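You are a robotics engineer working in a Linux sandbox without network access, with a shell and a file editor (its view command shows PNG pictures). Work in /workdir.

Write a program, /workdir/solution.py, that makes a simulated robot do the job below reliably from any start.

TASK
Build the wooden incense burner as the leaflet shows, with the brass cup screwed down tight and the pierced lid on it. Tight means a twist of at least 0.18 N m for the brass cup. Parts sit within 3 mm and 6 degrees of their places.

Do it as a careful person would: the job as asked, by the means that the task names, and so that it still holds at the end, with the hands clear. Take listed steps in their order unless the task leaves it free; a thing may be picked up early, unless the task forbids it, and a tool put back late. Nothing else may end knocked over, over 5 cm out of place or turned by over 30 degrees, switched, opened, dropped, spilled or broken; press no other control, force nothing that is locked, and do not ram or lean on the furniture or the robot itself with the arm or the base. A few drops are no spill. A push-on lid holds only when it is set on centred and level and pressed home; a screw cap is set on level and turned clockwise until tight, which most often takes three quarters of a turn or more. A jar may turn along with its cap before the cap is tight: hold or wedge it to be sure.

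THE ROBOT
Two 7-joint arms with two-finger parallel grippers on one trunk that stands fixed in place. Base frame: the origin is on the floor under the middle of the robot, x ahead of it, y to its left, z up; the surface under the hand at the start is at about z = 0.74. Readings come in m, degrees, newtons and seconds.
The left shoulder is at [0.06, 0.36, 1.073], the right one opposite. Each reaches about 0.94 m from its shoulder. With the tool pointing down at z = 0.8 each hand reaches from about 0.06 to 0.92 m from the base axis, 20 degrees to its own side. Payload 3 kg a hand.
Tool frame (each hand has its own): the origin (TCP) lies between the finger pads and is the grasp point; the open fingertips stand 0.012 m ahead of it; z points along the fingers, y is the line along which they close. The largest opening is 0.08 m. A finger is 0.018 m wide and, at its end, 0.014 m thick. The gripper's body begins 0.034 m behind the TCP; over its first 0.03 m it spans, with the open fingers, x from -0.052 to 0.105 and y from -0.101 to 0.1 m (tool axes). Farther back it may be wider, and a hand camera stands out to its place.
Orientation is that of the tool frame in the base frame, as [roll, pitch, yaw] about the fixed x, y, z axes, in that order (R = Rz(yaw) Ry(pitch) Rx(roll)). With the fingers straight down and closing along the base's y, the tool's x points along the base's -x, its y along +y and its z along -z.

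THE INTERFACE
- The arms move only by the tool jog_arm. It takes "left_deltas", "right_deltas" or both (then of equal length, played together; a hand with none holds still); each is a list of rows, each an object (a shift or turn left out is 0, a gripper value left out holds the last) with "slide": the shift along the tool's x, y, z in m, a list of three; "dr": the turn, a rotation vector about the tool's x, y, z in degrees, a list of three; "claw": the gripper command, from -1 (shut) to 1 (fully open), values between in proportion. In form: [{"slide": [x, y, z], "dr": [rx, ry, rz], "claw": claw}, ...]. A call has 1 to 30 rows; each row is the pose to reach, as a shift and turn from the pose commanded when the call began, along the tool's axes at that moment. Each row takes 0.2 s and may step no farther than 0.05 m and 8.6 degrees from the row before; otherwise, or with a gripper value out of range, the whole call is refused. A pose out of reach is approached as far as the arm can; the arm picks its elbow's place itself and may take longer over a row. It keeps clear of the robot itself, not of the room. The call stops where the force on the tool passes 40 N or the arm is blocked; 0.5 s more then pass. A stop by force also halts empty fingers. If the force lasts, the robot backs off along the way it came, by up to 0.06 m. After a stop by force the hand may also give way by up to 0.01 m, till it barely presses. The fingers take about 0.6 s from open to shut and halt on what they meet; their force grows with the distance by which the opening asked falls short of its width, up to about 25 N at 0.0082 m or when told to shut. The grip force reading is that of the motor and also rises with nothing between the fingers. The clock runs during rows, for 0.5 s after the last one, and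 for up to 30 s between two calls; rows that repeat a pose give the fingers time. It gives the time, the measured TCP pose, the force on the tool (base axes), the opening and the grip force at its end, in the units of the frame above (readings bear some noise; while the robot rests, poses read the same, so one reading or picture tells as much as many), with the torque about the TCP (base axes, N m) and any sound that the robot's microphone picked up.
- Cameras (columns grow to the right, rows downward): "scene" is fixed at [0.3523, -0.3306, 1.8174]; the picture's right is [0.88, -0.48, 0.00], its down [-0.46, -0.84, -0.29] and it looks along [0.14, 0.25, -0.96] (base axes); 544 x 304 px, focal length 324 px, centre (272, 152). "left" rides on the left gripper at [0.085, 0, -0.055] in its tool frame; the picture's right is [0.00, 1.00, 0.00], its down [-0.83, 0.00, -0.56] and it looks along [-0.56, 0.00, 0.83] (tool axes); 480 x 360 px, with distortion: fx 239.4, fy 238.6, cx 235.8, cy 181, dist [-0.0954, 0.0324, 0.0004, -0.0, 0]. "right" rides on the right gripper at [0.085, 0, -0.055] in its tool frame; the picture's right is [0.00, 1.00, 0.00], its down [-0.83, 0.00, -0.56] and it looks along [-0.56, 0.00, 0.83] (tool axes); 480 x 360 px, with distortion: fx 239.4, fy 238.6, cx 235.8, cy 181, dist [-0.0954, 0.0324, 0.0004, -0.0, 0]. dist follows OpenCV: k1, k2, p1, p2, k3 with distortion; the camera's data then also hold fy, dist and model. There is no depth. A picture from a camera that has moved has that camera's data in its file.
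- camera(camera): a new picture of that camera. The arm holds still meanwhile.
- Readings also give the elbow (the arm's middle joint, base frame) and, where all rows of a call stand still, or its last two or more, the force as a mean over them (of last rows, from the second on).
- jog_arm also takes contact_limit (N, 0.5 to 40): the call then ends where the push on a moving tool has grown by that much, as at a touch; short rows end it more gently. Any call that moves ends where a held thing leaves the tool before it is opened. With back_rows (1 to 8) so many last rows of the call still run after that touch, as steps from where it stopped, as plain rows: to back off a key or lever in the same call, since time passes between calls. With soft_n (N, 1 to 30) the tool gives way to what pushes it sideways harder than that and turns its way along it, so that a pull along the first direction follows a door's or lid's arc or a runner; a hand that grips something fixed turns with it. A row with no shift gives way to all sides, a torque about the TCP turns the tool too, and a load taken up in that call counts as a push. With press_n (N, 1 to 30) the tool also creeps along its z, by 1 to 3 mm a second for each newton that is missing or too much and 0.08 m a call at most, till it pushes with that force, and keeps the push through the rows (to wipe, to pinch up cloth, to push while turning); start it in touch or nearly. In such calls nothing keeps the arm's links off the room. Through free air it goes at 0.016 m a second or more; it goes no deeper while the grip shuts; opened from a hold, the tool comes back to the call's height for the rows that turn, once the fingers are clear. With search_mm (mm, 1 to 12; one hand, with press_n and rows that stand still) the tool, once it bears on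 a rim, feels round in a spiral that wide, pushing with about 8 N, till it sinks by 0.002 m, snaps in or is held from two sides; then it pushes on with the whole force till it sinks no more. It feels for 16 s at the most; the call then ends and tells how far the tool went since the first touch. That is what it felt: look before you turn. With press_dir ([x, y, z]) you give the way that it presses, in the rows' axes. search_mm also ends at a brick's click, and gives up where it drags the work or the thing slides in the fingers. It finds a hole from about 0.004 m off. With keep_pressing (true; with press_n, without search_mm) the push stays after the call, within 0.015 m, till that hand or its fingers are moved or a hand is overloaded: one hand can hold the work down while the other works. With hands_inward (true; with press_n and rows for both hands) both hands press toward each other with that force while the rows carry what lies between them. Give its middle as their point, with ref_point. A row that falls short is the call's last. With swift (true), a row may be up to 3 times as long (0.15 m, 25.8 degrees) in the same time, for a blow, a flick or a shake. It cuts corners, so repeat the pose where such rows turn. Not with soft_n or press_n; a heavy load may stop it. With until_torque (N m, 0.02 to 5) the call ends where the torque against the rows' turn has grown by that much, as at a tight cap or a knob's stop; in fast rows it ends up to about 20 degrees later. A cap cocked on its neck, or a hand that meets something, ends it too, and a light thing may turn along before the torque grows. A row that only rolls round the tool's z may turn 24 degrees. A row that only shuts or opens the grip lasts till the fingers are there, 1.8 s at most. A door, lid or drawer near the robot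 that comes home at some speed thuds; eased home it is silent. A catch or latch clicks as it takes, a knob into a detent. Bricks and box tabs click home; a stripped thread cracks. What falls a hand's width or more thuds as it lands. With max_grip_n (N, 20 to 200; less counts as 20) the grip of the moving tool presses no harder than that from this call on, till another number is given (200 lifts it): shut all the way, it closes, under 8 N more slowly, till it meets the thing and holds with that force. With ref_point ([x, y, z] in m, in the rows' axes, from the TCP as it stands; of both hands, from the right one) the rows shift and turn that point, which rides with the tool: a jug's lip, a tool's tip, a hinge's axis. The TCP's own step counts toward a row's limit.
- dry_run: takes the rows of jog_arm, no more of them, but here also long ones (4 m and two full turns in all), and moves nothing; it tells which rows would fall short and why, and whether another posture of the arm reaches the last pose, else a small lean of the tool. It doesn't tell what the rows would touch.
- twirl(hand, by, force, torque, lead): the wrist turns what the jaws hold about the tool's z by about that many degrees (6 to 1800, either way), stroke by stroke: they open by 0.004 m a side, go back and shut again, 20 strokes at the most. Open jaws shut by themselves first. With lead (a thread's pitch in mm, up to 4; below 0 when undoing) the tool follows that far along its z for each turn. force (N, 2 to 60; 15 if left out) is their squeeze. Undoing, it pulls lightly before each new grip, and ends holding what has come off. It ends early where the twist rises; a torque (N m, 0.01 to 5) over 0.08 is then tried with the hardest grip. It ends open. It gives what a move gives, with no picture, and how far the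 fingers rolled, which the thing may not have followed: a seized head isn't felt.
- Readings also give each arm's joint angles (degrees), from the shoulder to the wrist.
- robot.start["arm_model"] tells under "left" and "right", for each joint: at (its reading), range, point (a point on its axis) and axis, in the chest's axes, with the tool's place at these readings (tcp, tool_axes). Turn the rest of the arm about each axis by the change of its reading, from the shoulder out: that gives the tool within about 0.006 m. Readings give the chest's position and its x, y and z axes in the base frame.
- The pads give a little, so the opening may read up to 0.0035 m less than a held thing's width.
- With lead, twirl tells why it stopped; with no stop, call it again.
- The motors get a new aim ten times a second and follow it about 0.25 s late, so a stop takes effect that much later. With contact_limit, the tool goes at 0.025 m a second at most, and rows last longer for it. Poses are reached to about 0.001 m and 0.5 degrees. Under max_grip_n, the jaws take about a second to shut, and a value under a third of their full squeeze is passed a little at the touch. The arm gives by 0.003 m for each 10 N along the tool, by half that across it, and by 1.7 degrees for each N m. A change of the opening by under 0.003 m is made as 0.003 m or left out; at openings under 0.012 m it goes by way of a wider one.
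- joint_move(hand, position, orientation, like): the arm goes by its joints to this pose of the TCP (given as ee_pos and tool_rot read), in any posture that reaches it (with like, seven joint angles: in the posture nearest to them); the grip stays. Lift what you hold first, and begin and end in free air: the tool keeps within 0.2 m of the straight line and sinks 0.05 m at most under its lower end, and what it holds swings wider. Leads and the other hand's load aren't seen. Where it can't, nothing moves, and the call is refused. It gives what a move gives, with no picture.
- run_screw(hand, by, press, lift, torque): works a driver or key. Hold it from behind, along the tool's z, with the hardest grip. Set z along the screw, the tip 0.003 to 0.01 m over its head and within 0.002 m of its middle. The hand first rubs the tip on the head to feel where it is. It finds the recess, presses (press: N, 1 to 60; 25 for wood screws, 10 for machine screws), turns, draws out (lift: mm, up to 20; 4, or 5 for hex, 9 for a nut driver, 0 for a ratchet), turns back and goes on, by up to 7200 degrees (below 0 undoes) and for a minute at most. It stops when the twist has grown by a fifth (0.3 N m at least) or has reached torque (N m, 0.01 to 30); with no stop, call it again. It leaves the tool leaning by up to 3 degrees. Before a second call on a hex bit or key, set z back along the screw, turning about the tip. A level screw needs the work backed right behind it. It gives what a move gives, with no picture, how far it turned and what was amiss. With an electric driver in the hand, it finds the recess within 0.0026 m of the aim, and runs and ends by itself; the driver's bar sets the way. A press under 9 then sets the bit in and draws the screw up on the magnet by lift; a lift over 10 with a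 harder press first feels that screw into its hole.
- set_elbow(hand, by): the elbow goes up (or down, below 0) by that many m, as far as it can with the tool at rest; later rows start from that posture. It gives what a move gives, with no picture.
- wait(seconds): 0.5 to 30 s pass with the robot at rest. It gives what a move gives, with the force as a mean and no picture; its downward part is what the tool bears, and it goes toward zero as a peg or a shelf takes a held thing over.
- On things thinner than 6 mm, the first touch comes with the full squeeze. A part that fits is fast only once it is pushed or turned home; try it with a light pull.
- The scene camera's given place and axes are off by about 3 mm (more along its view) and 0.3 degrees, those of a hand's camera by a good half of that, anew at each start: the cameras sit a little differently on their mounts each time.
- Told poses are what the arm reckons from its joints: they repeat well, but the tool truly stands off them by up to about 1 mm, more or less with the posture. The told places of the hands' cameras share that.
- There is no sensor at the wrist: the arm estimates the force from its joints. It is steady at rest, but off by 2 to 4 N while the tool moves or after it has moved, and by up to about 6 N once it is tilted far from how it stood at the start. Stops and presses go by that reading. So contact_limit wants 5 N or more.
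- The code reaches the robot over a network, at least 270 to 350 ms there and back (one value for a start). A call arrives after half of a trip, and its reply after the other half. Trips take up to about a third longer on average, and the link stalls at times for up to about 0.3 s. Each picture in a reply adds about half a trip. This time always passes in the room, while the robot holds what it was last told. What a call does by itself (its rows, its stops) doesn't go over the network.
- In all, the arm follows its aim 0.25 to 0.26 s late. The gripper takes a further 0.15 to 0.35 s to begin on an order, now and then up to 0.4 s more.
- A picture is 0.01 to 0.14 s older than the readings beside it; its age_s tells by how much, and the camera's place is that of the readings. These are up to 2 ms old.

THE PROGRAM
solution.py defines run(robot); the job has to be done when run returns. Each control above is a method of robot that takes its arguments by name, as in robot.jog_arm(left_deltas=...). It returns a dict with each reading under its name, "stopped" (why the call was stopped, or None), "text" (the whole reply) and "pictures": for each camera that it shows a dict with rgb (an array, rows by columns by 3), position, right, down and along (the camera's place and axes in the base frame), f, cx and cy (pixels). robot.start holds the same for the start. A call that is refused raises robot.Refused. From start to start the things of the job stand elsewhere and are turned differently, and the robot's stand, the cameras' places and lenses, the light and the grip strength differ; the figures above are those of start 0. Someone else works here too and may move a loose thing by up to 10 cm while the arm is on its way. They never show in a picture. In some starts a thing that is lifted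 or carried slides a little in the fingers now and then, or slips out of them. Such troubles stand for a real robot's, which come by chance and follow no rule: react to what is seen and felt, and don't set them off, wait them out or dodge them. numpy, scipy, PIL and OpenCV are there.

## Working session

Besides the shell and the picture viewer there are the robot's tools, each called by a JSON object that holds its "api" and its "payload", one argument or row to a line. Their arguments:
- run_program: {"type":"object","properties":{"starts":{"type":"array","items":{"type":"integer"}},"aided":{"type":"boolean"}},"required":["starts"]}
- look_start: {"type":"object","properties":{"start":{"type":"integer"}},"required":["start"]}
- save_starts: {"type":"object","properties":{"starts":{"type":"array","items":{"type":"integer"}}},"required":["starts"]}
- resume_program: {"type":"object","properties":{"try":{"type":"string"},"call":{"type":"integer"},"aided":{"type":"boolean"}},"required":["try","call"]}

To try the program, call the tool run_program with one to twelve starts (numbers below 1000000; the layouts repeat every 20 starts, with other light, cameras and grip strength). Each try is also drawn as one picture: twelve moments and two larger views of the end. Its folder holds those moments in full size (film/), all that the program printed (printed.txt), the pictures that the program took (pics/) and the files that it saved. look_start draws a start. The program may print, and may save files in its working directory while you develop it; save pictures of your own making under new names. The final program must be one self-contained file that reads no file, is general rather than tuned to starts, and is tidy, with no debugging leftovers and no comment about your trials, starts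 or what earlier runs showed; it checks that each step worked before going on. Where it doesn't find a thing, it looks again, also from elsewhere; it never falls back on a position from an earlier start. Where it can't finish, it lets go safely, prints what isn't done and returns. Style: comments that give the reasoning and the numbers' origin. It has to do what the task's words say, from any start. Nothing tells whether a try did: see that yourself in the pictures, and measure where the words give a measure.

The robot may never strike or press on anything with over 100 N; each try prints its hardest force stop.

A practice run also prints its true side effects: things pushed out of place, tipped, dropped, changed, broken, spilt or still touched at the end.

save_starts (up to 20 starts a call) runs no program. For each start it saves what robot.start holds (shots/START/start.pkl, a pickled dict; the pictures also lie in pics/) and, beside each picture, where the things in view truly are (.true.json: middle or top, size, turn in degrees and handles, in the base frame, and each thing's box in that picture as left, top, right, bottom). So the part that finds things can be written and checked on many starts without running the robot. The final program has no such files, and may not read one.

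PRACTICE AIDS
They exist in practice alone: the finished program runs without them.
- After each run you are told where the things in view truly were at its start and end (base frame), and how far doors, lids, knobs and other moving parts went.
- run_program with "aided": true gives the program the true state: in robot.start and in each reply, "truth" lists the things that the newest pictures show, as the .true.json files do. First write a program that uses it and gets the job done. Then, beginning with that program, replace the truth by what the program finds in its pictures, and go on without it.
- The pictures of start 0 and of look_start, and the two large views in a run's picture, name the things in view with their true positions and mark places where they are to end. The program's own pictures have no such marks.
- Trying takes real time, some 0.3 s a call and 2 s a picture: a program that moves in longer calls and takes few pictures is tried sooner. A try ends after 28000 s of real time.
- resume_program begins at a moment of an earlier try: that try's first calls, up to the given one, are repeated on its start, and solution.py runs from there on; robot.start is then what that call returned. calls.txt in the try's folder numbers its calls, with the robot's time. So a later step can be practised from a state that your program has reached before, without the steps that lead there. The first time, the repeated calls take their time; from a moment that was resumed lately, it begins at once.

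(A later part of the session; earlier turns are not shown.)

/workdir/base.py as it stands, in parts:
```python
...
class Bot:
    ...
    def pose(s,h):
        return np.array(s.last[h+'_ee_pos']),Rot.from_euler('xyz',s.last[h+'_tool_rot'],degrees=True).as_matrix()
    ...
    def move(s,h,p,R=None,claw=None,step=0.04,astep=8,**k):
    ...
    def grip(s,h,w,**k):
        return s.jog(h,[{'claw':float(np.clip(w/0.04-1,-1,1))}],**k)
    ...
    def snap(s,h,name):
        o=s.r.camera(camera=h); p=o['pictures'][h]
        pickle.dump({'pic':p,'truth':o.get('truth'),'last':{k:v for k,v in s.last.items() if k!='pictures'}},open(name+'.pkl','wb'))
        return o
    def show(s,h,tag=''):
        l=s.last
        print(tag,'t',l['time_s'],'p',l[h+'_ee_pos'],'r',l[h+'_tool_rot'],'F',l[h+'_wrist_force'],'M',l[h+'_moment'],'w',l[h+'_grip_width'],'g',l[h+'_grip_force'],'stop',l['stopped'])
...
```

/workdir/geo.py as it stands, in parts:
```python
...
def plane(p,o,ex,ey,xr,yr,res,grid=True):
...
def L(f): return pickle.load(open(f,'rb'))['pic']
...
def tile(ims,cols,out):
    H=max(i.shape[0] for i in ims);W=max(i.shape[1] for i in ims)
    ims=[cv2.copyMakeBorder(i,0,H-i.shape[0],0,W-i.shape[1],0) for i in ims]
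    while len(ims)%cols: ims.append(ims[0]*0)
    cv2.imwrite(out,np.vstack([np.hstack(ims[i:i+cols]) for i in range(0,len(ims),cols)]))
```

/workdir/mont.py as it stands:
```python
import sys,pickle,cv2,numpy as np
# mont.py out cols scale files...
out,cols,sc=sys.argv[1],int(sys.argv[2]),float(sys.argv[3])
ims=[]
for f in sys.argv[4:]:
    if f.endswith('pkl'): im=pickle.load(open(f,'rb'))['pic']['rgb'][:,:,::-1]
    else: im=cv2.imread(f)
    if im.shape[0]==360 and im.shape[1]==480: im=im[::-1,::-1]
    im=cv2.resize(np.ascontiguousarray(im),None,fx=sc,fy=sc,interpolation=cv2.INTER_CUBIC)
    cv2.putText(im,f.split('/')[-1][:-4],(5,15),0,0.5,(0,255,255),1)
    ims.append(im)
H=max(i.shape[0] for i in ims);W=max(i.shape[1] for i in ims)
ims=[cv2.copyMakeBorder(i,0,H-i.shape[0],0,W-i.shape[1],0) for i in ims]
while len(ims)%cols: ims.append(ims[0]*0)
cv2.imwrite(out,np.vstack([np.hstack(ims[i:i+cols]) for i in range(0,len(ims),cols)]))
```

```bash
cd /workdir; D=$(ls -d runs/*/ | tail -1); grep -v -E "^(left|right|chest)[_ ]" $D/printed.txt | sed "s/'name': 'brass pillar', //g; s/'size': \[0.017, 0.017, 0.07\], //g" | cut -c1-420; python3 mont.py v/a.png 3 1.1 $D/{over80,over0,at,gripped,lifted,side,hover,down,done}.pkl
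```

```text
   0 [ 0.3 -0.1  0.3] [-0.1 -0.1 -0.1] [-0.3, -1.0, 0.5]
   1 [ 0.2 -0.2  0.2] [-0.  -0.1 -0. ] [0.1, -0.5, -0.4]
   2 [-0.1 -0.2 -0.4] [-0.  -0.1 -0. ] [1.2, -0.5, -0.7]
   3 [ 0.  -0.2 -0.3] [ 0.1  0.4 -0. ] [1.5, -0.5, -0.7]
step 0.0003 [ 0.  -0.2 -0.3] [ 0.1  0.4 -0. ]
step 0.0003 [-0.1  0.9 -0.4] [ 0.1  0.4 -0. ]
step 0.0003 [-1.   1.2 -0.3] [ 0.1  0.4 -0. ]
step 0.0003 [-0.9  1.2 -0.2] [ 0.1  0.4 -0. ]
step -0.0003 [-0.9  1.2 -0.2] [ 0.1  0.4 -0. ]
step -0.0003 [ 0.2  0.8 -0.1] [ 0.1  0.4 -0. ]
step -0.0003 [-0.3  0.8  0. ] [ 0.1  0.4 -0. ]
step -0.0003 [ 0.6 -0.1 -0.1] [ 0.1  0.4 -0. ]
step -0.0003 [0.2 0.3 0.1] [ 0.1  0.4 -0. ]
step -0.0003 [ 0.1 -0.8  0. ] [ 0.1  0.4 -0. ]
wait [ 0.1 -0.7  0. ] [ 0.1  0.4 -0. ]
 t 22.0 p [0.6011, 0.1883, 0.87] r [180.0, -0.4, 167.0] F [0.9, 0.0, -1.9] M [-0.02, -0.16, 0.14] w 0.0 g 17.2 stop None
 t 24.1 p [0.6011, 0.1883, 0.87] r [180.0, -0.4, 167.0] F [1.0, 0.0, -1.9] M [-0.02, -0.15, 0.14] w 0.034 g 0.2 stop None
   0 [0.7 0.5 0.5] [-0.  -0.2 -0.1] [1.3, 1.1, -0.1]
   1 [-0.5 -0.4 -1. ] [-0.  -0.2 -0. ] [1.6, 0.5, 0.2]
grip t 29.3 p [0.6008, 0.1887, 0.811] r [-180.0, -0.1, 167.3] F [1.3, 0.0, -0.4] M [-0.15, 0.2, -0.2] w 0.0164 g 25.4 stop None
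lift t 31.6 p [0.6005, 0.1888, 0.8425] r [180.0, -0.1, 166.8] F [0.8, -0.7, -3.3] M [0.12, 0.14, -0.16] w 0.0164 g 25.2 stop None
lift t 33.1 p [0.6011, 0.1893, 0.932] r [180.0, 0.2, 167.3] F [1.1, -0.4, -2.7] M [0.01, 0.06, -0.03] w 0.0164 g 24.8 stop None
[{'centre': [0.633, 0.323, 0.791], 'yaw': -103.0, 'tilt': 0, 'foot_top_z': [0.756, 0.826]}, {'centre': [0.622, 0.279, 0.791], 'yaw': -103.0, 'tilt': 0, 'foot_top_z': [0.756, 0.826]}, {'centre': [0.611, 0.234, 0.791], 'yaw': -103.0, 'tilt': 0, 'foot_top_z': [0.756, 0.826]}, {'centre': [0.601, 0.189, 0.912], 'yaw': -104.0, 'tilt': 1, 'foot_top_z': [0.877, 0.947]}]
 t 36.8 p [0.5663, 0.0926, 0.9926] r [-179.7, 50.2, -110.0] F [0.0, -3.5, 1.7] M [0.31, 0.39, 0.08] w 0.0799 g 0.2 stop None
   0 [-0.4 -0.   1.5] [-0.  -0.2 -0.2] [0.5, 0.1, -2.3]
   1 [ 0.5 -0.7 -0.7] [-0.   0.4  0.3] [0.8, 0.9, -1.2]
   2 [ 0.1  0.7 -0.4] [-0.  -0.1 -0.2] [0.5, -0.2, -1.6]
[{'centre': [0.633, 0.323, 0.791], 'yaw': -103.0, 'tilt': 0, 'foot_top_z': [0.756, 0.826]}, {'centre': [0.622, 0.279, 0.791], 'yaw': -103.0, 'tilt': 0, 'foot_top_z': [0.756, 0.826]}, {'centre': [0.611, 0.234, 0.791], 'yaw': -103.0, 'tilt': 0, 'foot_top_z': [0.756, 0.826]}, {'centre': [0.639, -0.02, 0.838], 'yaw': -104.0, 'tilt': 1, 'foot_top_z': [0.803, 0.873]}] [ 0.63898373 -0.02058099  0.806     ]
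stopped stopped in row 10 (left hand): the force on the tool changed by as much as was asked; the commanded pose now lies on the row's line, as far along as the tool got
down t 50.6 p [0.6392, -0.0207, 0.8411] r [-180.0, 0.1, 167.3] F [0.5, -0.4, 0.7] M [-0.19, 0.14, 0.06] w 0.0164 g 24.6 stop stopped in row 10 (left hand): the force on the tool changed by as much as was asked; the commanded pose now lies on the row's line, as far along as the tool got
time_s: 50.6
stopped in row 10 (left hand): the force on the tool changed by as much as was asked; the commanded pose now lies on the row's line, as far along as the tool got
[{'centre': [0.633, 0.323, 0.791], 'yaw': -103.0, 'tilt': 0, 'foot_top_z': [0.756, 0.826]}, {'centre': [0.622, 0.279, 0.791], 'yaw': -103.0, 'tilt': 0, 'foot_top_z': [0.756, 0.826]}, {'centre': [0.611, 0.234, 0.791], 'yaw': -103.0, 'tilt': 0, 'foot_top_z': [0.756, 0.826]}, {'centre': [0.639, -0.021, 0.821], 'yaw': -104.0, 'tilt': 1, 'foot_top_z': [0.786, 0.856]}]
search t 68.6 p [0.6391, -0.024, 0.8414] r [179.9, 0.4, 165.8] F [3.2, 5.0, 5.0] M [-0.11, 0.01, -0.12] w 0.0164 g 25.5 stop None
time_s: 68.6
the left tool went since the first touch: [-0.0002, -0.003, 0.0002]
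[{'centre': [0.633, 0.323, 0.791], 'yaw': -103.0, 'tilt': 0, 'foot_top_z': [0.756, 0.826]}, {'centre': [0.622, 0.279, 0.791], 'yaw': -103.0, 'tilt': 0, 'foot_top_z': [0.756, 0.826]}, {'centre': [0.611, 0.234, 0.791], 'yaw': -103.0, 'tilt': 0, 'foot_top_z': [0.756, 0.826]}, {'centre': [0.639, -0.023, 0.821], 'yaw': -102.0, 'tilt': 3, 'foot_top_z': [0.786, 0.857]}]
[{'centre': [0.633, 0.323, 0.791], 'yaw': -103.0, 'tilt': 0, 'foot_top_z': [0.756, 0.826]}, {'centre': [0.622, 0.279, 0.791], 'yaw': -103.0, 'tilt': 0, 'foot_top_z': [0.756, 0.826]}, {'centre': [0.611, 0.234, 0.791], 'yaw': -103.0, 'tilt': 0, 'foot_top_z': [0.756, 0.826]}, {'centre': [0.679, -0.147, 0.749], 'yaw': -151.0, 'tilt': 90, 'foot_top_z': [0.737, 0.761]}]
```

View /workdir/v/a.png

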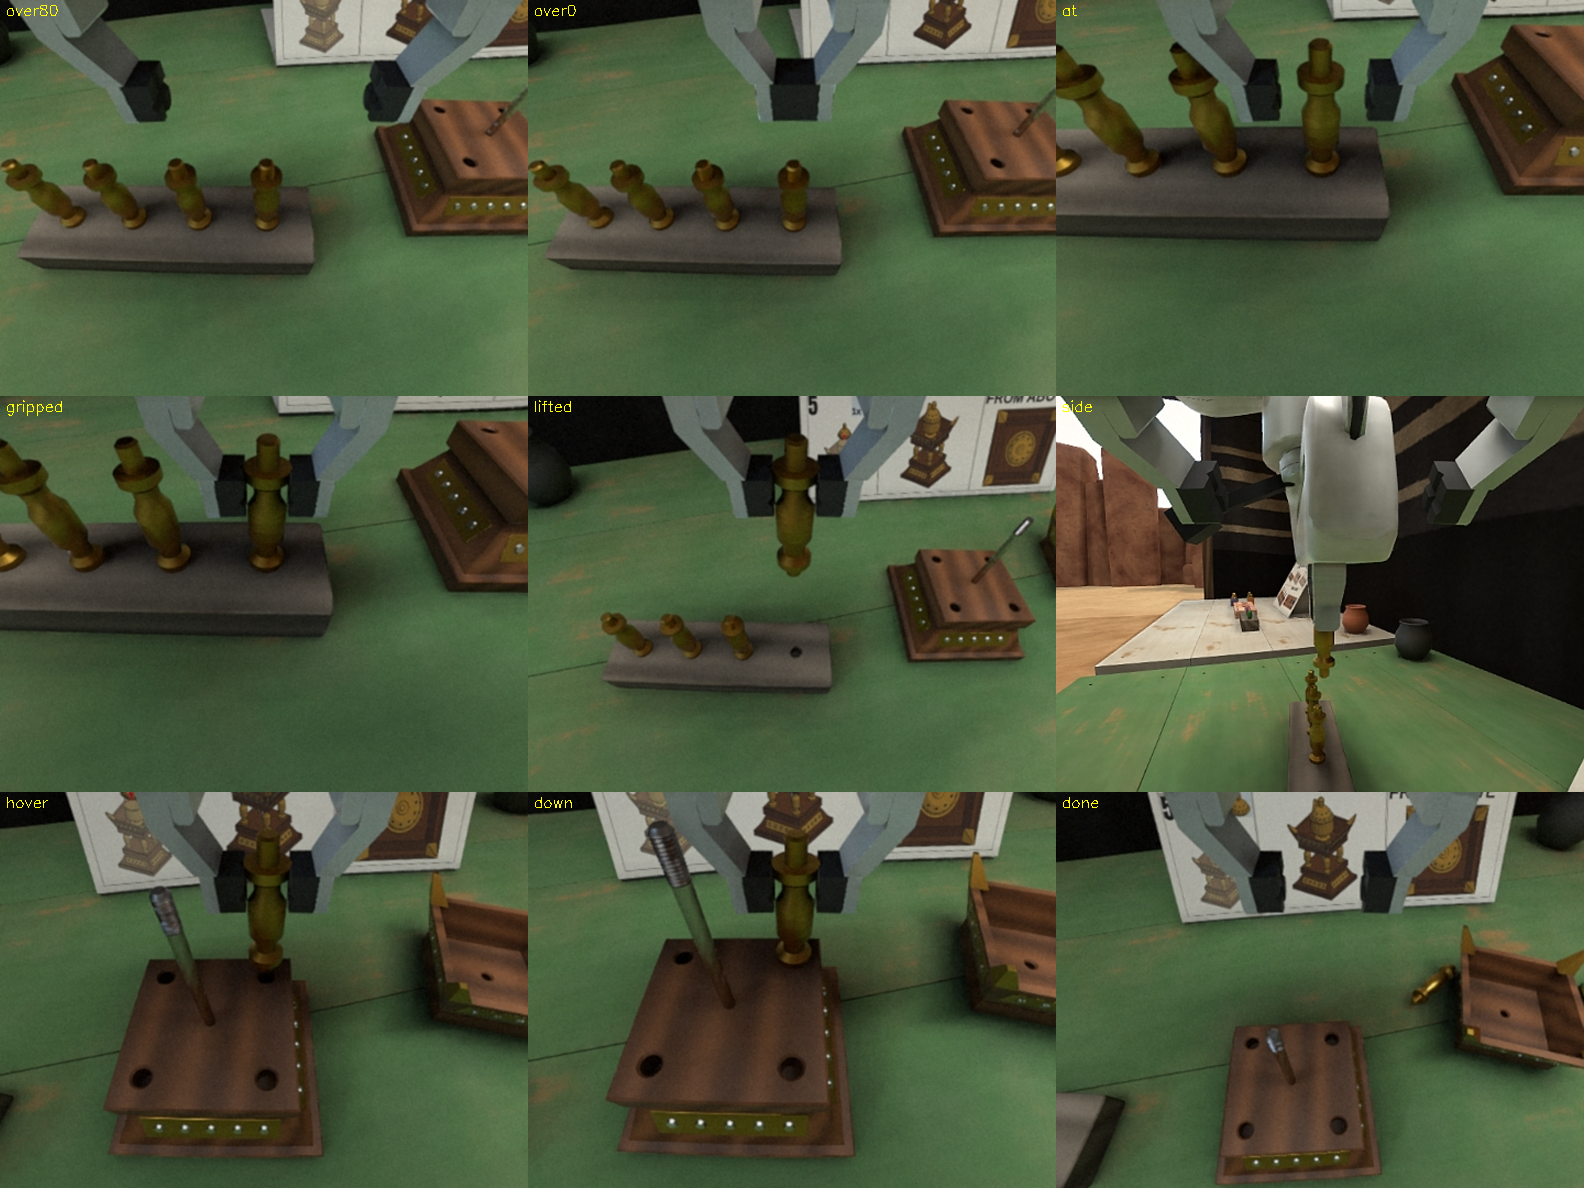

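```bash
cd /workdir; tail -12 runs/004_start14/calls.txt | cut -c1-250; ls runs/004_start14/film
```

```text
32 43.2 s jog_arm
33 44.6 s jog_arm
34 45.7 s jog_arm
35 46.8 s jog_arm
36 47.2 s camera
37 50.6 s jog_arm
38 51.0 s camera
39 68.6 s jog_arm
40 69.0 s camera
41 71.3 s jog_arm
42 72.6 s jog_arm
43 73.0 s camera
00_0s.png
01_5s.png
02_10s.png
03_16s.png
04_22s.png
05_27s.png
06_27s.png
07_33s.png
08_41s.png
09_47s.png
10_69s.png
11_73s.png
```

View /workdir/runs/004_start14/film.png

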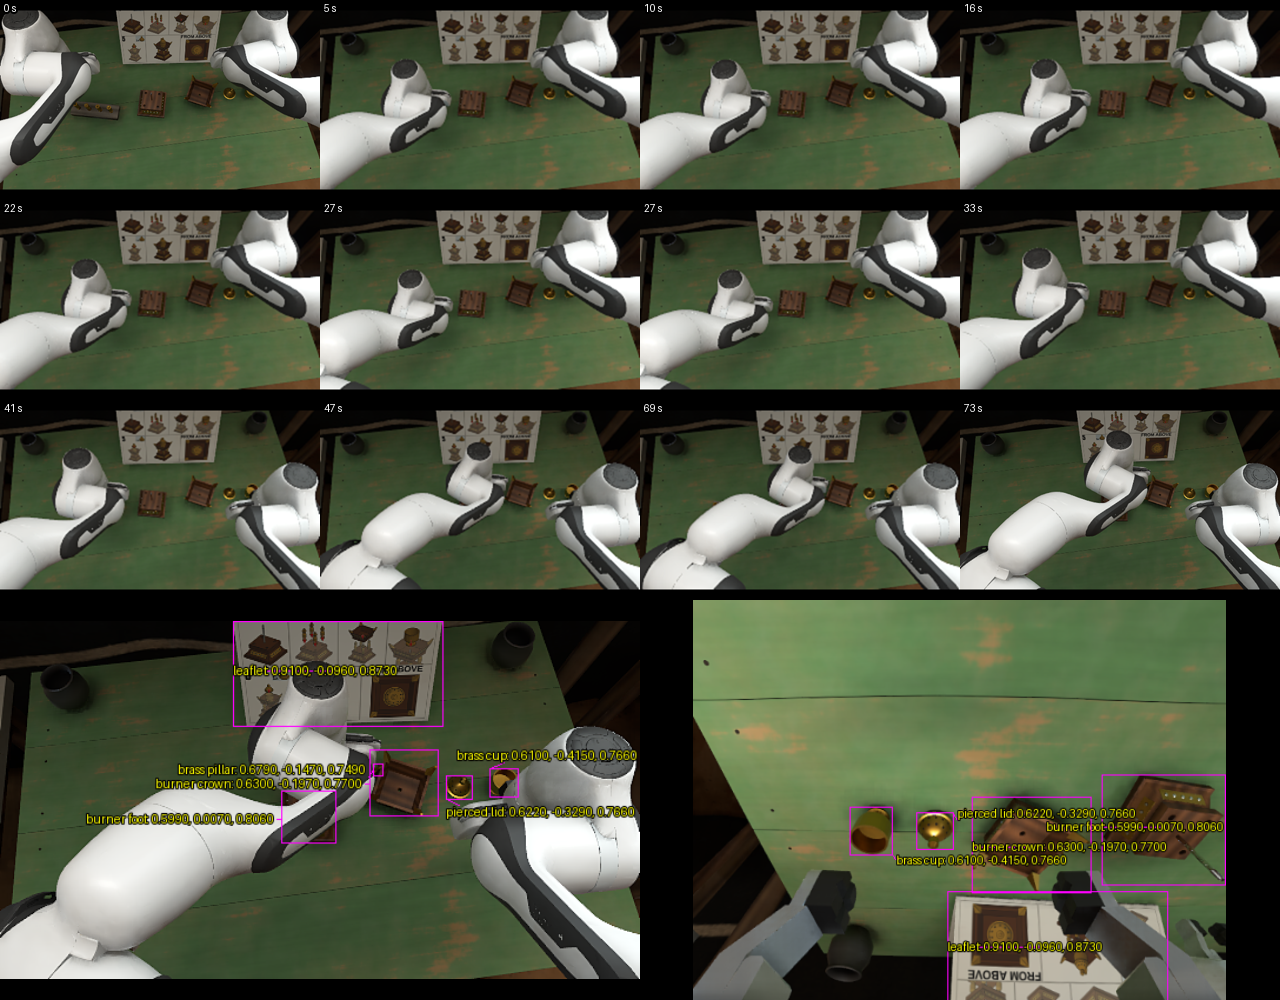

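```bash
cd /workdir; cat >> base.py <<'E'
def tr(o,*names):
    print('   truth:',' | '.join(f"{t['name'].split()[-1]} {t['centre']} y{t['yaw']:.0f} t{t['tilt']}" for t in o['truth'] if not names or any(n in t['name'] for n in names)))
E
cat base.py > solution.py; cat >> solution.py <<'E'
def run(robot):
    b=Bot(robot); S=robot.start
    h='left'
    b.last=robot.wait(seconds=0.5); b.show(h); tr(b.last)
    o=b.grip(h,0.03); b.show(h); tr(o); o=b.snap(h,'open'); tr(o)
    p,R=b.pose(h)
    for i in range(4):
        o=b.move(h,p+[0,0,0.01*(i+1)]); b.show(h); tr(o)
    o=b.snap(h,'done'); tr(o)
E
python3 -c "
import pickle
for n in 'over80,over0,at,gripped,lifted,side,hover,down,search,done'.split(','):
    d=pickle.load(open(f'runs/004_start14/{n}.pkl','rb')); print(n,[(t['name'],t['centre'],t['yaw']) for t in d['truth'] if t['name'] in('leaflet','burner foot')], d['last']['left_grip_width'],d['last']['left_ee_pos'])
print(d['last']['text'])
"
```

```text
over80 [('burner foot', [0.618, 0.013, 0.806], -13.0), ('leaflet', [0.902, -0.094, 0.873], -96.0)] 0.0799 [0.601, 0.1888, 0.8697]
over0 [('burner foot', [0.618, 0.013, 0.806], -13.0), ('leaflet', [0.902, -0.094, 0.873], -96.0)] 0.0 [0.6011, 0.1883, 0.87]
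at [('burner foot', [0.618, 0.013, 0.806], -13.0), ('leaflet', [0.902, -0.094, 0.873], -96.0)] 0.034 [0.6005, 0.1886, 0.811]
gripped [('burner foot', [0.618, 0.013, 0.806], -13.0), ('leaflet', [0.902, -0.094, 0.873], -96.0)] 0.0164 [0.6008, 0.1887, 0.811]
lifted [('burner foot', [0.618, 0.013, 0.806], -13.0), ('leaflet', [0.902, -0.094, 0.873], -96.0)] 0.0164 [0.6011, 0.1893, 0.932]
side [('burner foot', [0.618, 0.013, 0.806], -13.0), ('leaflet', [0.902, -0.094, 0.873], -96.0)] 0.0164 [0.601, 0.189, 0.9317]
hover [('burner foot', [0.618, 0.013, 0.806], -13.0), ('leaflet', [0.902, -0.094, 0.873], -96.0)] 0.0164 [0.6391, -0.0199, 0.8576]
down [('burner foot', [0.618, 0.013, 0.806], -13.0), ('leaflet', [0.902, -0.094, 0.873], -96.0)] 0.0164 [0.6392, -0.0207, 0.8411]
search [('burner foot', [0.618, 0.013, 0.806], -13.0), ('leaflet', [0.902, -0.094, 0.873], -96.0)] 0.0164 [0.6391, -0.024, 0.8414]
done [('burner foot', [0.599, 0.007, 0.806], -8.0), ('leaflet', [0.91, -0.096, 0.873], -96.0)] 0.0304 [0.6371, -0.0213, 0.9141]
time_s: 72.6
left_ee_pos: [0.6371, -0.0213, 0.9141]
left_tool_rot: [-179.9, -0.3, 168.4]
left_wrist_force: [1.3, -0.4, -1.5]
left_moment: [0.06, 0.02, -0.28]
left_grip_width: 0.0304
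left_grip_force: 0.1
left_joint angles: [24.8, 35.2, 10.4, 92.0, -7.2, 53.7, 26.0]
left_elbow: [0.2788, 0.2418, 1.2838]
right_ee_pos: [0.4521, -0.2994, 1.0009]
right_tool_rot: [-179.9, -0.4, -179.8]
right_wrist_force: [-0.1, 0.5, -0.8]
right_moment: [0.24, 0.26, 0.22]
right_grip_width: 0.0799
right_grip_force: 0.1
right_joint angles: [-19.1, -23.2, 28.1, 151.2, 13.8, 50.8, -2.0]
right_elbow: [0.0181, -0.304, 1.3918]
left joints allow a turn about the tool's z of: [260.0, -100.0]
chest position: [0.0003, -0.0, 1.0731]
chest axes: [[1.0, 0.0, -0.0002], [0.0, 1.0, 0.0], [0.0002, 0.0, 1.0]]
```

{"api": "resume_program", "payload": {
  "try": "runs/004_start14",
  "call": 40,
  "aided": true
}}

```text
start 14: the program ran to its end; ended at 78 s after 8 calls; force stops 0; side effects: burner pillar on the floor; picture: runs/005_start14/film.png
truly, at the start (base frame, m): burner foot middle [0.618, 0.013, 0.806], turned -13.0 degrees; brass pillar middle [0.633, 0.323, 0.791], turned -103.0 degrees; brass pillar middle [0.622, 0.279, 0.791], turned -103.0 degrees; brass pillar middle [0.611, 0.234, 0.791], turned -103.0 degrees; brass pillar middle [0.601, 0.189, 0.791], turned -103.0 degrees; burner crown middle [0.63, -0.197, 0.77], turned -117.0 degrees; pierced lid middle [0.622, -0.329, 0.766], turned 6.0 degrees; brass cup middle [0.61, -0.415, 0.766], turned 11.0 degrees; pillar rack middle [0.617, 0.256, 0.753], turned -103.0 degrees; leaflet middle [0.902, -0.094, 0.873], turned -96.0 degrees; clay pot middle [0.94, -0.52, 0.786], turned -90.0 degrees
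truly, at the end (base frame, m): burner foot middle [0.627, 0.01, 0.806], turned -6.0 degrees; burner crown middle [0.63, -0.197, 0.77], turned -117.0 degrees; pierced lid middle [0.622, -0.329, 0.766], turned 6.0 degrees; brass cup middle [0.61, -0.415, 0.766], turned 11.0 degrees; leaflet middle [0.902, -0.094, 0.873], turned -96.0 degrees; pillar rack middle [0.617, 0.256, 0.753], turned -103.0 degrees
 y-96 t0 | rack [0.617, 0.256, 0.753] y-103 t0
 t 74.1 p [0.6367, -0.0246, 0.8466] r [179.9, -0.1, 167.3] F [1.1, -0.6, -2.0] M [-0.08, 0.03, -0.11] w 0.0304 g 0.0 stop None
   truth: foot [0.627, 0.01, 0.806] y-6 t0 | pillar [0.633, 0.323, 0.791] y-103 t0 | pillar [0.622, 0.279, 0.791] y-103 t0 | pillar [0.611, 0.234, 0.791] y-103 t0 | pillar [0.146, 0.212, 0.032] y62 t30 | crown [0.63, -0.197, 0.77] y-117 t0 | lid [0.622, -0.329, 0.766] y6 t0 | cup [0.61, -0.415, 0.766] y11 t0 | leaflet [0.902, -0.094, 0.873] y-96 t0 | rack [0.617, 0.256, 0.753] y-103 t0
 t 75.2 p [0.6388, -0.0244, 0.8605] r [180.0, -0.1, 167.3] F [1.3, -0.7, -1.8] M [-0.11, 0.05, 0.03] w 0.0304 g 0.1 stop None
   truth: foot [0.627, 0.01, 0.806] y-6 t0 | pillar [0.633, 0.323, 0.791] y-103 t0 | pillar [0.622, 0.279, 0.791] y-103 t0 | pillar [0.611, 0.234, 0.791] y-103 t0 | pillar [0.131, 0.311, 0.009] y85 t90 | crown [0.63, -0.197, 0.77] y-117 t0 | lid [0.622, -0.329, 0.766] y6 t0 | cup [0.61, -0.415, 0.766] y11 t0 | leaflet [0.902, -0.094, 0.873] y-96 t0 | rack [0.617, 0.256, 0.753] y-103 t0
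 t 76.3 p [0.6385, -0.0241, 0.8713] r [179.9, -0.1, 167.3] F [0.9, -0.8, -3.2] M [-0.08, -0.04, -0.23] w 0.0304 g 0.0 stop None
   truth: foot [0.627, 0.01, 0.806] y-6 t0 | pillar [0.633, 0.323, 0.791] y-103 t0 | pillar [0.622, 0.279, 0.791] y-103 t0 | pillar [0.611, 0.234, 0.791] y-103 t0 | pillar [0.135, 0.349, 0.009] y-95 t90 | crown [0.63, -0.197, 0.77] y-117 t0 | lid [0.622, -0.329, 0.766] y6 t0 | cup [0.61, -0.415, 0.766] y11 t0 | leaflet [0.902, -0.094, 0.873] y-96 t0 | rack [0.617, 0.256, 0.753] y-103 t0
 t 77.4 p [0.6388, -0.0243, 0.8809] r [180.0, -0.1, 167.3] F [1.4, 0.3, -2.9] M [-0.25, 0.04, -0.13] w 0.0304 g 0.2 stop None
   truth: foot [0.627, 0.01, 0.806] y-6 t0 | pillar [0.633, 0.323, 0.791] y-103 t0 | pillar [0.622, 0.279, 0.791] y-103 t0 | pillar [0.611, 0.234, 0.791] y-103 t0 | pillar [0.135, 0.35, 0.009] y-95 t90 | crown [0.63, -0.197, 0.77] y-117 t0 | lid [0.622, -0.329, 0.766] y6 t0 | cup [0.61, -0.415, 0.766] y11 t0 | leaflet [0.902, -0.094, 0.873] y-96 t0 | rack [0.617, 0.256, 0.753] y-103 t0
   truth: foot [0.627, 0.01, 0.806] y-6 t0 | pillar [0.633, 0.323, 0.791] y-103 t0 | pillar [0.622, 0.279, 0.791] y-103 t0 | pillar [0.611, 0.234, 0.791] y-103 t0 | pillar [0.135, 0.35, 0.009] y-95 t90 | crown [0.63, -0.197, 0.77] y-117 t0 | lid [0.622, -0.329, 0.766] y6 t0 | cup [0.61, -0.415, 0.766] y11 t0 | leaflet [0.902, -0.094, 0.873] y-96 t0 | rack [0.617, 0.256, 0.753] y-103 t0
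```

```bash
cd /workdir; head -5 runs/005_start14/printed.txt | cut -c1-260; cat runs/005_start14/calls.txt | tail -9
```

```text
 t 70.6 p [0.6389, -0.024, 0.8412] r [180.0, 0.4, 165.8] F [2.9, 5.1, 5.5] M [-0.12, 0.03, -0.13] w 0.0164 g 24.8 stop None
   truth: foot [0.618, 0.013, 0.806] y-13 t0 | pillar [0.633, 0.323, 0.791] y-103 t0 | pillar [0.622, 0.279, 0.791] y-103 t0 | pillar [0.611, 0.234, 0.791] y-103 t0 | pillar [0.639, -0.023, 0.821] y-102 t3 | crown [0.63, -0.197, 0.77] y-117 t0 | lid [0.622, -0
 t 72.4 p [0.6386, -0.0241, 0.8408] r [179.8, 0.4, 165.7] F [1.5, 0.5, -1.2] M [-0.21, 0.18, -0.17] w 0.0304 g 0.1 stop None
   truth: foot [0.627, 0.01, 0.806] y-6 t0 | pillar [0.633, 0.323, 0.791] y-103 t0 | pillar [0.622, 0.279, 0.791] y-103 t0 | pillar [0.611, 0.234, 0.791] y-103 t0 | pillar [0.513, -0.008, 0.772] y115 t76 | crown [0.63, -0.197, 0.77] y-117 t0 | lid [0.622, -0.3
   truth: foot [0.627, 0.01, 0.806] y-6 t0 | pillar [0.633, 0.323, 0.791] y-103 t0 | pillar [0.622, 0.279, 0.791] y-103 t0 | pillar [0.611, 0.234, 0.791] y-103 t0 | pillar [0.39, 0.05, 0.749] y141 t91 | crown [0.63, -0.197, 0.77] y-117 t0 | lid [0.622, -0.329,
40 69.0 s camera
41 70.6 s wait
42 72.4 s jog_arm
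43 72.8 s camera
44 74.1 s jog_arm
45 75.2 s jog_arm
46 76.3 s jog_arm
47 77.4 s jog_arm
48 77.8 s camera
```

```bash
cd /workdir; python3 -c "
from geo import *
D='runs/003_start14/'
c=np.array([0.63,-0.197])
ims=[]
for f in ['crown2','lid2']:
  p=L(D+f+'.pkl')
  a=np.radians(-27-45 if f=='crown2' else -27-45)
  ims.append(plane(p,[c[0],c[1],0.74],[np.cos(a)*2**.5,np.sin(a)*2**.5,0],[0,0,1],(-.07,.07),(-.02,.07),0.0002))
c=[0.618,0.013]
for f,a in [('foot2',-13-45),('crown2',-13-45)]:
  p=L(D+f+'.pkl');a=np.radians(a)
  ims.append(plane(p,[c[0],c[1],0.74],[np.cos(a)*2**.5,np.sin(a)*2**.5,0],[0,0,1],(-.07,.07),(-.02,.07),0.0002))
tile(ims,2,'v/a.png')
"
```

```text
(no output)
```

View /workdir/v/a.png

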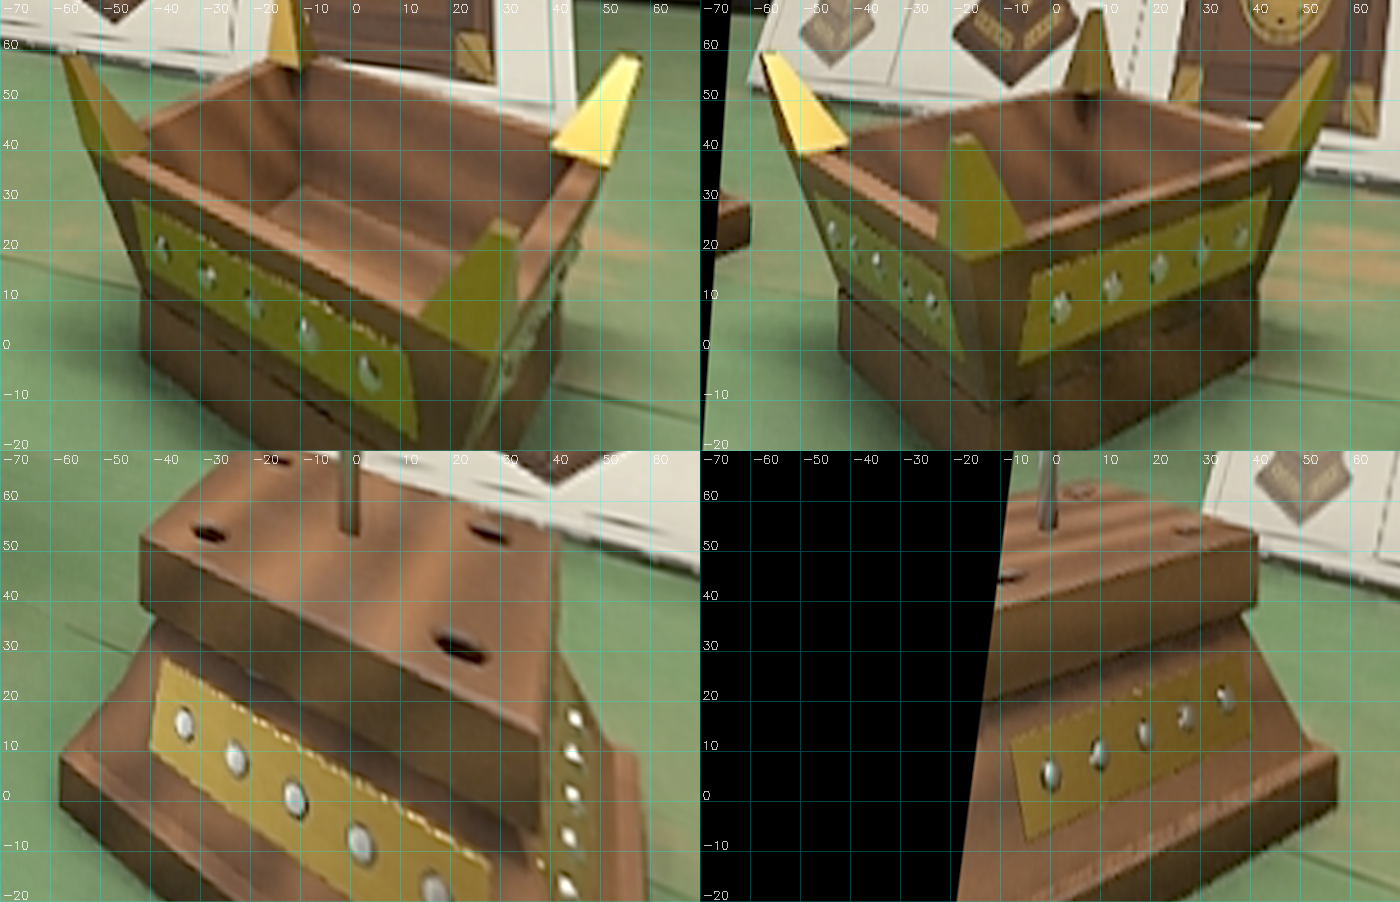

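```bash
cd /workdir; cat > base.py <<'E'
import numpy as np, cv2, pickle
from scipy.spatial.transform import Rotation as Rot
def Rz(a): return Rot.from_euler('z',a,degrees=True).as_matrix()
def Ry(a): return Rot.from_euler('y',a,degrees=True).as_matrix()
def Rx(a): return Rot.from_euler('x',a,degrees=True).as_matrix()
DOWN=np.diag([-1.,1,-1]); UP=np.array([0,0,1.])
def ori(yaw=0,pitch=0,roll=0):
    return Rz(yaw)@Rx(roll)@Ry(-pitch)@DOWN
def wrap(a,m): return (a+m/2)%m-m/2
CAMP=np.array([0.085,0,-0.055]); CAMA=np.array([-0.562,0,0.827])
class Bot:
    def __init__(s,robot):
        s.r=robot; s.last=robot.start; s.n=0; s.truth=robot.start.get('truth')
        s.cmd={h:s.pose(h) for h in ('left','right')}; s.k={'left':1,'right':1}
    def pose(s,h):
        return np.array(s.last[h+'_ee_pos']),Rot.from_euler('xyz',s.last[h+'_tool_rot'],degrees=True).as_matrix()
    def take(s,o):
        s.last=o; s.truth=o.get('truth')
        ex=[l for l in o['text'].split('\n') if not l.startswith(('left','right','chest','time_s'))]
        if ex: print('   >>',ex)
        return o
    def sync(s,h): s.cmd[h]=s.pose(h); s.k[h]=1
    def jog(s,h,rows,**k):
        return s.take(s.r.jog_arm(**{h+'_deltas':rows},**k))
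    def move(s,h,p,R=None,claw=None,step=0.04,astep=8,**k):
        p0,R0=s.cmd[h]; p=np.array(p,float)
        if R is None: R=R0
        d=R0.T@(p-p0); rv=Rot.from_matrix(R0.T@R).as_rotvec(degrees=True)
        n=int(max(1,np.ceil(np.linalg.norm(d)/step),np.ceil(np.linalg.norm(rv)/astep)))
        n=min(n,30)
        rows=[]
        for i in range(1,n+1):
            r={'slide':[float(x) for x in d*i/n],'dr':[float(x) for x in rv*i/n]}
            if claw is not None: r['claw']=claw
            rows.append(r)
        o=s.jog(h,rows,**k)
        pm,Rm=s.pose(h)
        if o['stopped'] or np.linalg.norm(pm-p)>0.004 or 'soft_n' in k or 'press_n' in k: s.sync(h)
        else:
            s.k[h]+=1; g=max(1/s.k[h],0.15)
            s.cmd[h]=(p+g*(pm-p),R@Rot.from_rotvec(g*Rot.from_matrix(R.T@Rm).as_rotvec()).as_matrix())
        return o
    def fine(s,h,p,R,ref=(0,0,0),n=4):
        aim=np.array(p,float); goal=aim+R@ref
        for i in range(n):
            s.move(h,aim,R); pm,Rm=s.pose(h); e=goal-(pm+Rm@ref)
            if np.hypot(*e[:2])<0.0005: break
            aim=aim+0.5*e
        print('   fine',i,np.round(e*1000,1))
    def grip(s,h,w,**k):
        return s.jog(h,[{'claw':float(np.clip(w/0.04-1,-1,1))}],**k)
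    def view(s,h,target,dist,yaw,pitch):
        R=ori(yaw,pitch)
        return np.array(target)-R@CAMA*dist-R@CAMP,R
    def snap(s,h,name):
        o=s.r.camera(camera=h); p=o['pictures'][h]; s.truth=o.get('truth')
        pickle.dump({'pic':p,'cam':h,'truth':o.get('truth'),'last':{k:v for k,v in s.last.items() if k!='pictures'}},open(name+'.pkl','wb'))
        return o
    def show(s,h,tag=''):
        l=s.last
        print(tag,'t',l['time_s'],'p',l[h+'_ee_pos'],'r',l[h+'_tool_rot'],'F',l[h+'_wrist_force'],'M',l[h+'_moment'],'w',l[h+'_grip_width'],'g',l[h+'_grip_force'])
    def T(s,name): return [t for t in s.truth if t['name'].endswith(name)]
    def tr(s,*names):
        print('   truth:',' | '.join(f"{t['name'].split()[-1]} {t['centre']} y{t['yaw']:.0f} t{t['tilt']}" for t in s.truth if not names or any(t['name'].endswith(n) for n in names)))
E
cat > aided.py <<'E'
def heading(h,p): return np.degrees(np.arctan2(p[1]-(0.36 if h=='left' else -0.36),p[0]-0.06))
def pillars(b):
    h='left'
    b.move('right',[0.45,-0.33,1.03],ori(0)); b.snap('right','sv_r')
    b.move(h,[0.45,0.15,1.03],ori(0)); b.snap(h,'sv_l')
    b.grip(h,0.034)
    for k in range(4):
        P=sorted([np.array(t['centre']) for t in b.T('pillar') if abs(t['centre'][2]-0.791)<0.003],key=lambda c:c[1])
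        if not P: return False
        R=ori(wrap(b.T('rack')[0]['yaw']+90,180))
        b.move(h,np.r_[P[0][:2],0.92],R); b.move(h,np.r_[P[0][:2],0.85],R); b.snap(h,f'p{k}over'); b.tr('rack','foot')
        P=sorted([np.array(t['centre']) for t in b.T('pillar') if abs(t['centre'][2]-0.791)<0.003],key=lambda c:c[1])
        b.fine(h,np.r_[P[0][:2],0.85],R,n=1)
        p=np.r_[P[0][:2],0.812]; b.fine(h,p,R); b.grip(h,0); b.show(h,'grip')
        pm,Rm=b.pose(h); tip=Rm.T@(np.r_[P[0][:2],0.756]-pm); tip[1]=0
        b.move(h,p+[0,0,0.02],R,step=0.005); b.move(h,np.r_[p[:2],0.93],R)
        F=b.T('foot')[0]; fc=np.array(F['centre']); fy=wrap(F['yaw']+20,90)-20
        R=ori(fy); off=[(1,-1),(1,1),(-1,-1),(-1,1)][k]
        hole=fc+Rz(fy)@[0.028*off[0],0.028*off[1],0]
        b.move(h,np.r_[hole[:2],0.93],R)
        F=b.T('foot')[0]; fc=np.array(F['centre']); fy=wrap(F['yaw']-fy,90)+fy
        hole=fc+Rz(fy)@[0.028*off[0],0.028*off[1],0]; hole[2]=0.796
        b.fine(h,hole+[0,0,0.004]-R@tip,R,tip); b.snap(h,f'p{k}hover'); b.tr('pillar'); print(hole)
        if b.last[h+'_grip_width']<0.01: print('LOST'); return False
        b.move(h,hole+[0,0,-0.011]-R@tip,R,step=0.002,contact_limit=6); b.show(h,'down'); b.tr('pillar')
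        b.grip(h,0.034); b.move(h,b.cmd[h][0]+[0,0,0.07]); b.tr('pillar','foot')
    b.snap(h,'pdone')
    b.move(h,[0.42,0.35,1.0],ori(0))
    return True
def crown(b):
    h='right'
    C=b.T('crown')[0]; c=np.r_[C['centre'][:2],0.74]; cy=wrap(C['yaw']-20,90)+20
    b.move(h,c+[0,0,0.2],ori(cy),claw=-0.25); b.snap(h,'c_over')
    C=b.T('crown')[0]; c=np.r_[C['centre'][:2],0.74]; cy=wrap(C['yaw']-20,90)+20
    best=None
    for side in (-1,1):
        q=c+Rz(cy)@[0,side*0.13,0]
        d=min(np.hypot(*(q[:2]-t['centre'][:2]))-t['size'][0]*0.6 for t in b.truth if t['name'].split()[-1] in('foot','lid','cup','rack'))
        d=min(d,0.05)-0.001*side
        if best is None or d>best[0]: best=(d,side)
    print('side',best); side=best[1]
    R=ori(cy,0,-side*21.5); g=c+Rz(cy)@[0,side*0.0465,0.032]
    b.move(h,g-R[:,2]*0.04,R); b.snap(h,'c_pre'); b.move(h,g,R,step=0.005,contact_limit=8); b.fine(h,g,R); b.grip(h,0); b.show(h,'grip'); b.tr('crown','foot','cup','lid'); b.snap(h,'c_grip')
    b.move(h,g+[0,0,0.02],R,step=0.005); b.show(h,'lift'); b.tr('crown')
    b.move(h,g+[0,0,0.15],R,step=0.03); b.show(h,'lift'); b.tr('crown'); b.snap(h,'c_lift')
    def rel():
        C=b.T('crown')[0]; pm,Rm=b.pose(h); return Rm.T@(np.array(C['centre'])-[0,0,0.0305]-pm)
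    tip=rel()
    F=b.T('foot')[0]; fc=np.r_[F['centre'][:2],0.74]; fy=wrap(F['yaw']-25,90)+25
    R=ori(fy,0,-side*21.5)
    b.move(h,fc+[0,0,0.15]-R@tip,R,step=0.03); b.tr('crown','foot'); tip=rel()
    if b.last[h+'_grip_width']<0.002: print('LOST'); return False
    b.fine(h,fc+[0,0,0.136]-R@tip,R,tip); b.snap(h,'c_hover'); b.tr('crown','foot')
    b.move(h,fc+[0,0,0.118]-R@tip,R,step=0.002,contact_limit=6); b.show(h,'down1'); b.tr('crown','foot'); b.snap(h,'c_mid')
    b.move(h,fc+[0,0,0.105]-R@tip,R,step=0.002,contact_limit=6); b.show(h,'down2'); b.tr('crown','foot','pillar'); b.snap(h,'c_down')
    b.grip(h,0.025); b.tr('crown'); b.move(h,b.cmd[h][0]-R[:,2]*0.05,step=0.015); b.move(h,fc+[0,0,0.24],ori(fy),claw=1); b.snap(h,'c_done'); b.tr('crown','foot','pillar')
    return True
def cup(b):
    h='right'
    c=np.r_[b.T('cup')[0]['centre'][:2],0.74]; R=ori(heading(h,c)+45)
    b.move(h,c+[0,0,0.24],R,claw=1); b.move(h,c+[0,0,0.10],R);  b.snap(h,'u_over')
    c=np.r_[b.T('cup')[0]['centre'][:2],0.74]; b.move(h,c+[0,0,0.08],R)
    b.move(h,c+[0,0,0.044],R,step=0.005,contact_limit=8); b.grip(h,0); b.show(h,'grip'); b.tr('cup')
    b.move(h,c+[0,0,0.24],R,step=0.03)
    def rel():
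        C=b.T('cup')[0]; pm,Rm=b.pose(h); return Rm.T@(np.array(C['centre'])-[0,0,0.026]-pm)
    F=b.T('foot')[0]; fc=np.r_[F['centre'][:2],0.74]; R=ori(45)
    b.move(h,fc+[0,0,0.24],R,step=0.03); tip=rel()
    if b.last[h+'_grip_width']<0.02: print('LOST'); return False
    b.fine(h,fc+[0,0,0.15]-R@tip,R,tip,n=1); b.snap(h,'u_high'); tip=rel()
    b.fine(h,fc+[0,0,0.135]-R@tip,R,tip); b.snap(h,'u_hover'); b.tr('cup','foot')
    b.move(h,fc+[0,0,0.12]-R@tip,R,step=0.0015,contact_limit=6); b.show(h,'down'); b.tr('cup','foot'); b.snap(h,'u_down')
    return True
E
cat base.py aided.py > solution.py; cat >> solution.py <<'E'
def run(robot):
    b=Bot(robot)
    pillars(b) and crown(b) and cup(b)
E
```

```text
(no output)
```

{"api": "run_program", "payload": {
  "starts": [17],
  "aided": true
}}

```text
start 17: the program ran to its end; ended at 147 s after 105 calls; force stops 1, the hardest at 40 N; side effects: burner cup is still touched; picture: runs/006_start17/film.png
truly, at the start (base frame, m): burner foot middle [0.461, 0.072, 0.806], turned 98.0 degrees; brass pillar middle [0.477, 0.343, 0.791], turned -113.0 degrees; brass pillar middle [0.459, 0.301, 0.791], turned -113.0 degrees; brass pillar middle [0.441, 0.258, 0.791], turned -113.0 degrees; brass pillar middle [0.424, 0.216, 0.791], turned -113.0 degrees; burner crown middle [0.379, -0.212, 0.77], turned 172.0 degrees; pierced lid middle [0.516, -0.378, 0.766], turned 14.0 degrees; brass cup middle [0.532, -0.173, 0.766], turned -162.0 degrees; pillar rack middle [0.45, 0.28, 0.753], turned -113.0 degrees; leaflet middle [0.708, 0.073, 0.873], turned -94.0 degrees
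truly, at the end (base frame, m): burner foot middle [0.452, 0.053, 0.806], turned 108.0 degrees; brass pillar middle [0.416, 0.071, 0.821], turned -71.0 degrees; brass pillar middle [0.434, 0.018, 0.821], turned -72.0 degrees; brass pillar middle [0.47, 0.089, 0.821], turned -72.0 degrees; brass pillar middle [0.297, -0.184, 0.749], turned 138.0 degrees; burner crown middle [0.452, 0.053, 0.877], turned -162.0 degrees; brass cup middle [0.452, 0.053, 0.891], turned 177.0 degrees; pillar rack middle [0.45, 0.28, 0.753], turned -113.0 degrees; leaflet middle [0.708, 0.073, 0.873], turned -94.0 degrees
rdest at 40 N']
   >> ['stops so far: 1, the hardest at 40 N']
   >> ['stops so far: 1, the hardest at 40 N']
   >> ['stops so far: 1, the hardest at 40 N']
   fine 3 [ 0.5 -0.2  0.4]
   truth: foot [0.452, 0.053, 0.806] y108 t0 | crown [0.452, 0.053, 0.906] y-162 t0
   >> ['stops so far: 1, the hardest at 40 N']
down1 t 115.7 p [0.4664, 0.0097, 0.8897] r [158.6, -0.2, -162.3] F [-0.8, 2.0, -2.8] M [-0.26, -0.07, -0.08] w 0.0058 g 34.3
   truth: foot [0.452, 0.053, 0.806] y108 t0 | crown [0.452, 0.053, 0.888] y-162 t0
   >> ['stops so far: 1, the hardest at 40 N']
down2 t 118.5 p [0.4668, 0.0093, 0.8783] r [158.4, -0.4, -162.2] F [-0.2, 1.3, 0.6] M [-0.13, 0.19, 0.12] w 0.0058 g 34.1
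   truth: foot [0.452, 0.053, 0.806] y108 t0 | pillar [0.416, 0.071, 0.821] y-71 t1 | pillar [0.434, 0.018, 0.821] y-72 t0 | pillar [0.47, 0.089, 0.821] y-72 t0 | pillar [0.297, -0.184, 0.749] y138 t90 | crown [0.453, 0.053, 0.877] y-162 t0
   >> ['stops so far: 1, the hardest at 40 N']
   truth: crown [0.452, 0.053, 0.877] y-162 t0
   >> ['stops so far: 1, the hardest at 40 N']
   >> ['stops so far: 1, the hardest at 40 N']
   truth: foot [0.452, 0.053, 0.806] y108 t0 | pillar [0.416, 0.071, 0.821] y-71 t0 | pillar [0.434, 0.018, 0.821] y-72 t0 | pillar [0.47, 0.089, 0.821] y-72 t0 | pillar [0.297, -0.184, 0.749] y138 t90 | crown [0.452, 0.053, 0.877] y-162 t0
   >> ['stops so far: 1, the hardest at 40 N']
   >> ['stops so far: 1, the hardest at 40 N']
   >> ['stops so far: 1, the hardest at 40 N']
   >> ['stops so far: 1, the hardest at 40 N']
   >> ['stops so far: 1, the hardest at 40 N']
grip t 135.0 p [0.5321, -0.173, 0.7839] r [180.0, 0.0, -113.3] F [1.1, 2.1, 0.4] M [-0.19, 0.1, 0.23] w 0.0522 g 34.5
   truth: cup [0.532, -0.173, 0.766] y-162 t0
   >> ['stops so far: 1, the hardest at 40 N']
   >> ['stops so far: 1, the hardest at 40 N']
   >> ['stops so far: 1, the hardest at 40 N']
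   fine 0 [-0.1 -0.1  0.4]
   >> ['stops so far: 1, the hardest at 40 N']
   fine 0 [-0.3 -0.4 -0. ]
   truth: foot [0.452, 0.053, 0.806] y108 t0 | cup [0.452, 0.052, 0.901] y177 t0
   >> ['stops so far: 1, the hardest at 40 N', "stopped in row 9 (right hand): the force on the tool changed by as much as was asked; the commanded pose now lies on the row's line, as far along as the tool got"]
down t 145.9 p [0.4515, 0.0533, 0.9092] r [-179.7, 0.0, -134.9] F [0.2, 1.8, -1.7] M [-0.08, -0.07, 0.09] w 0.0522 g 34.7
   truth: foot [0.452, 0.053, 0.806] y108 t0 | cup [0.452, 0.053, 0.891] y177 t0
```

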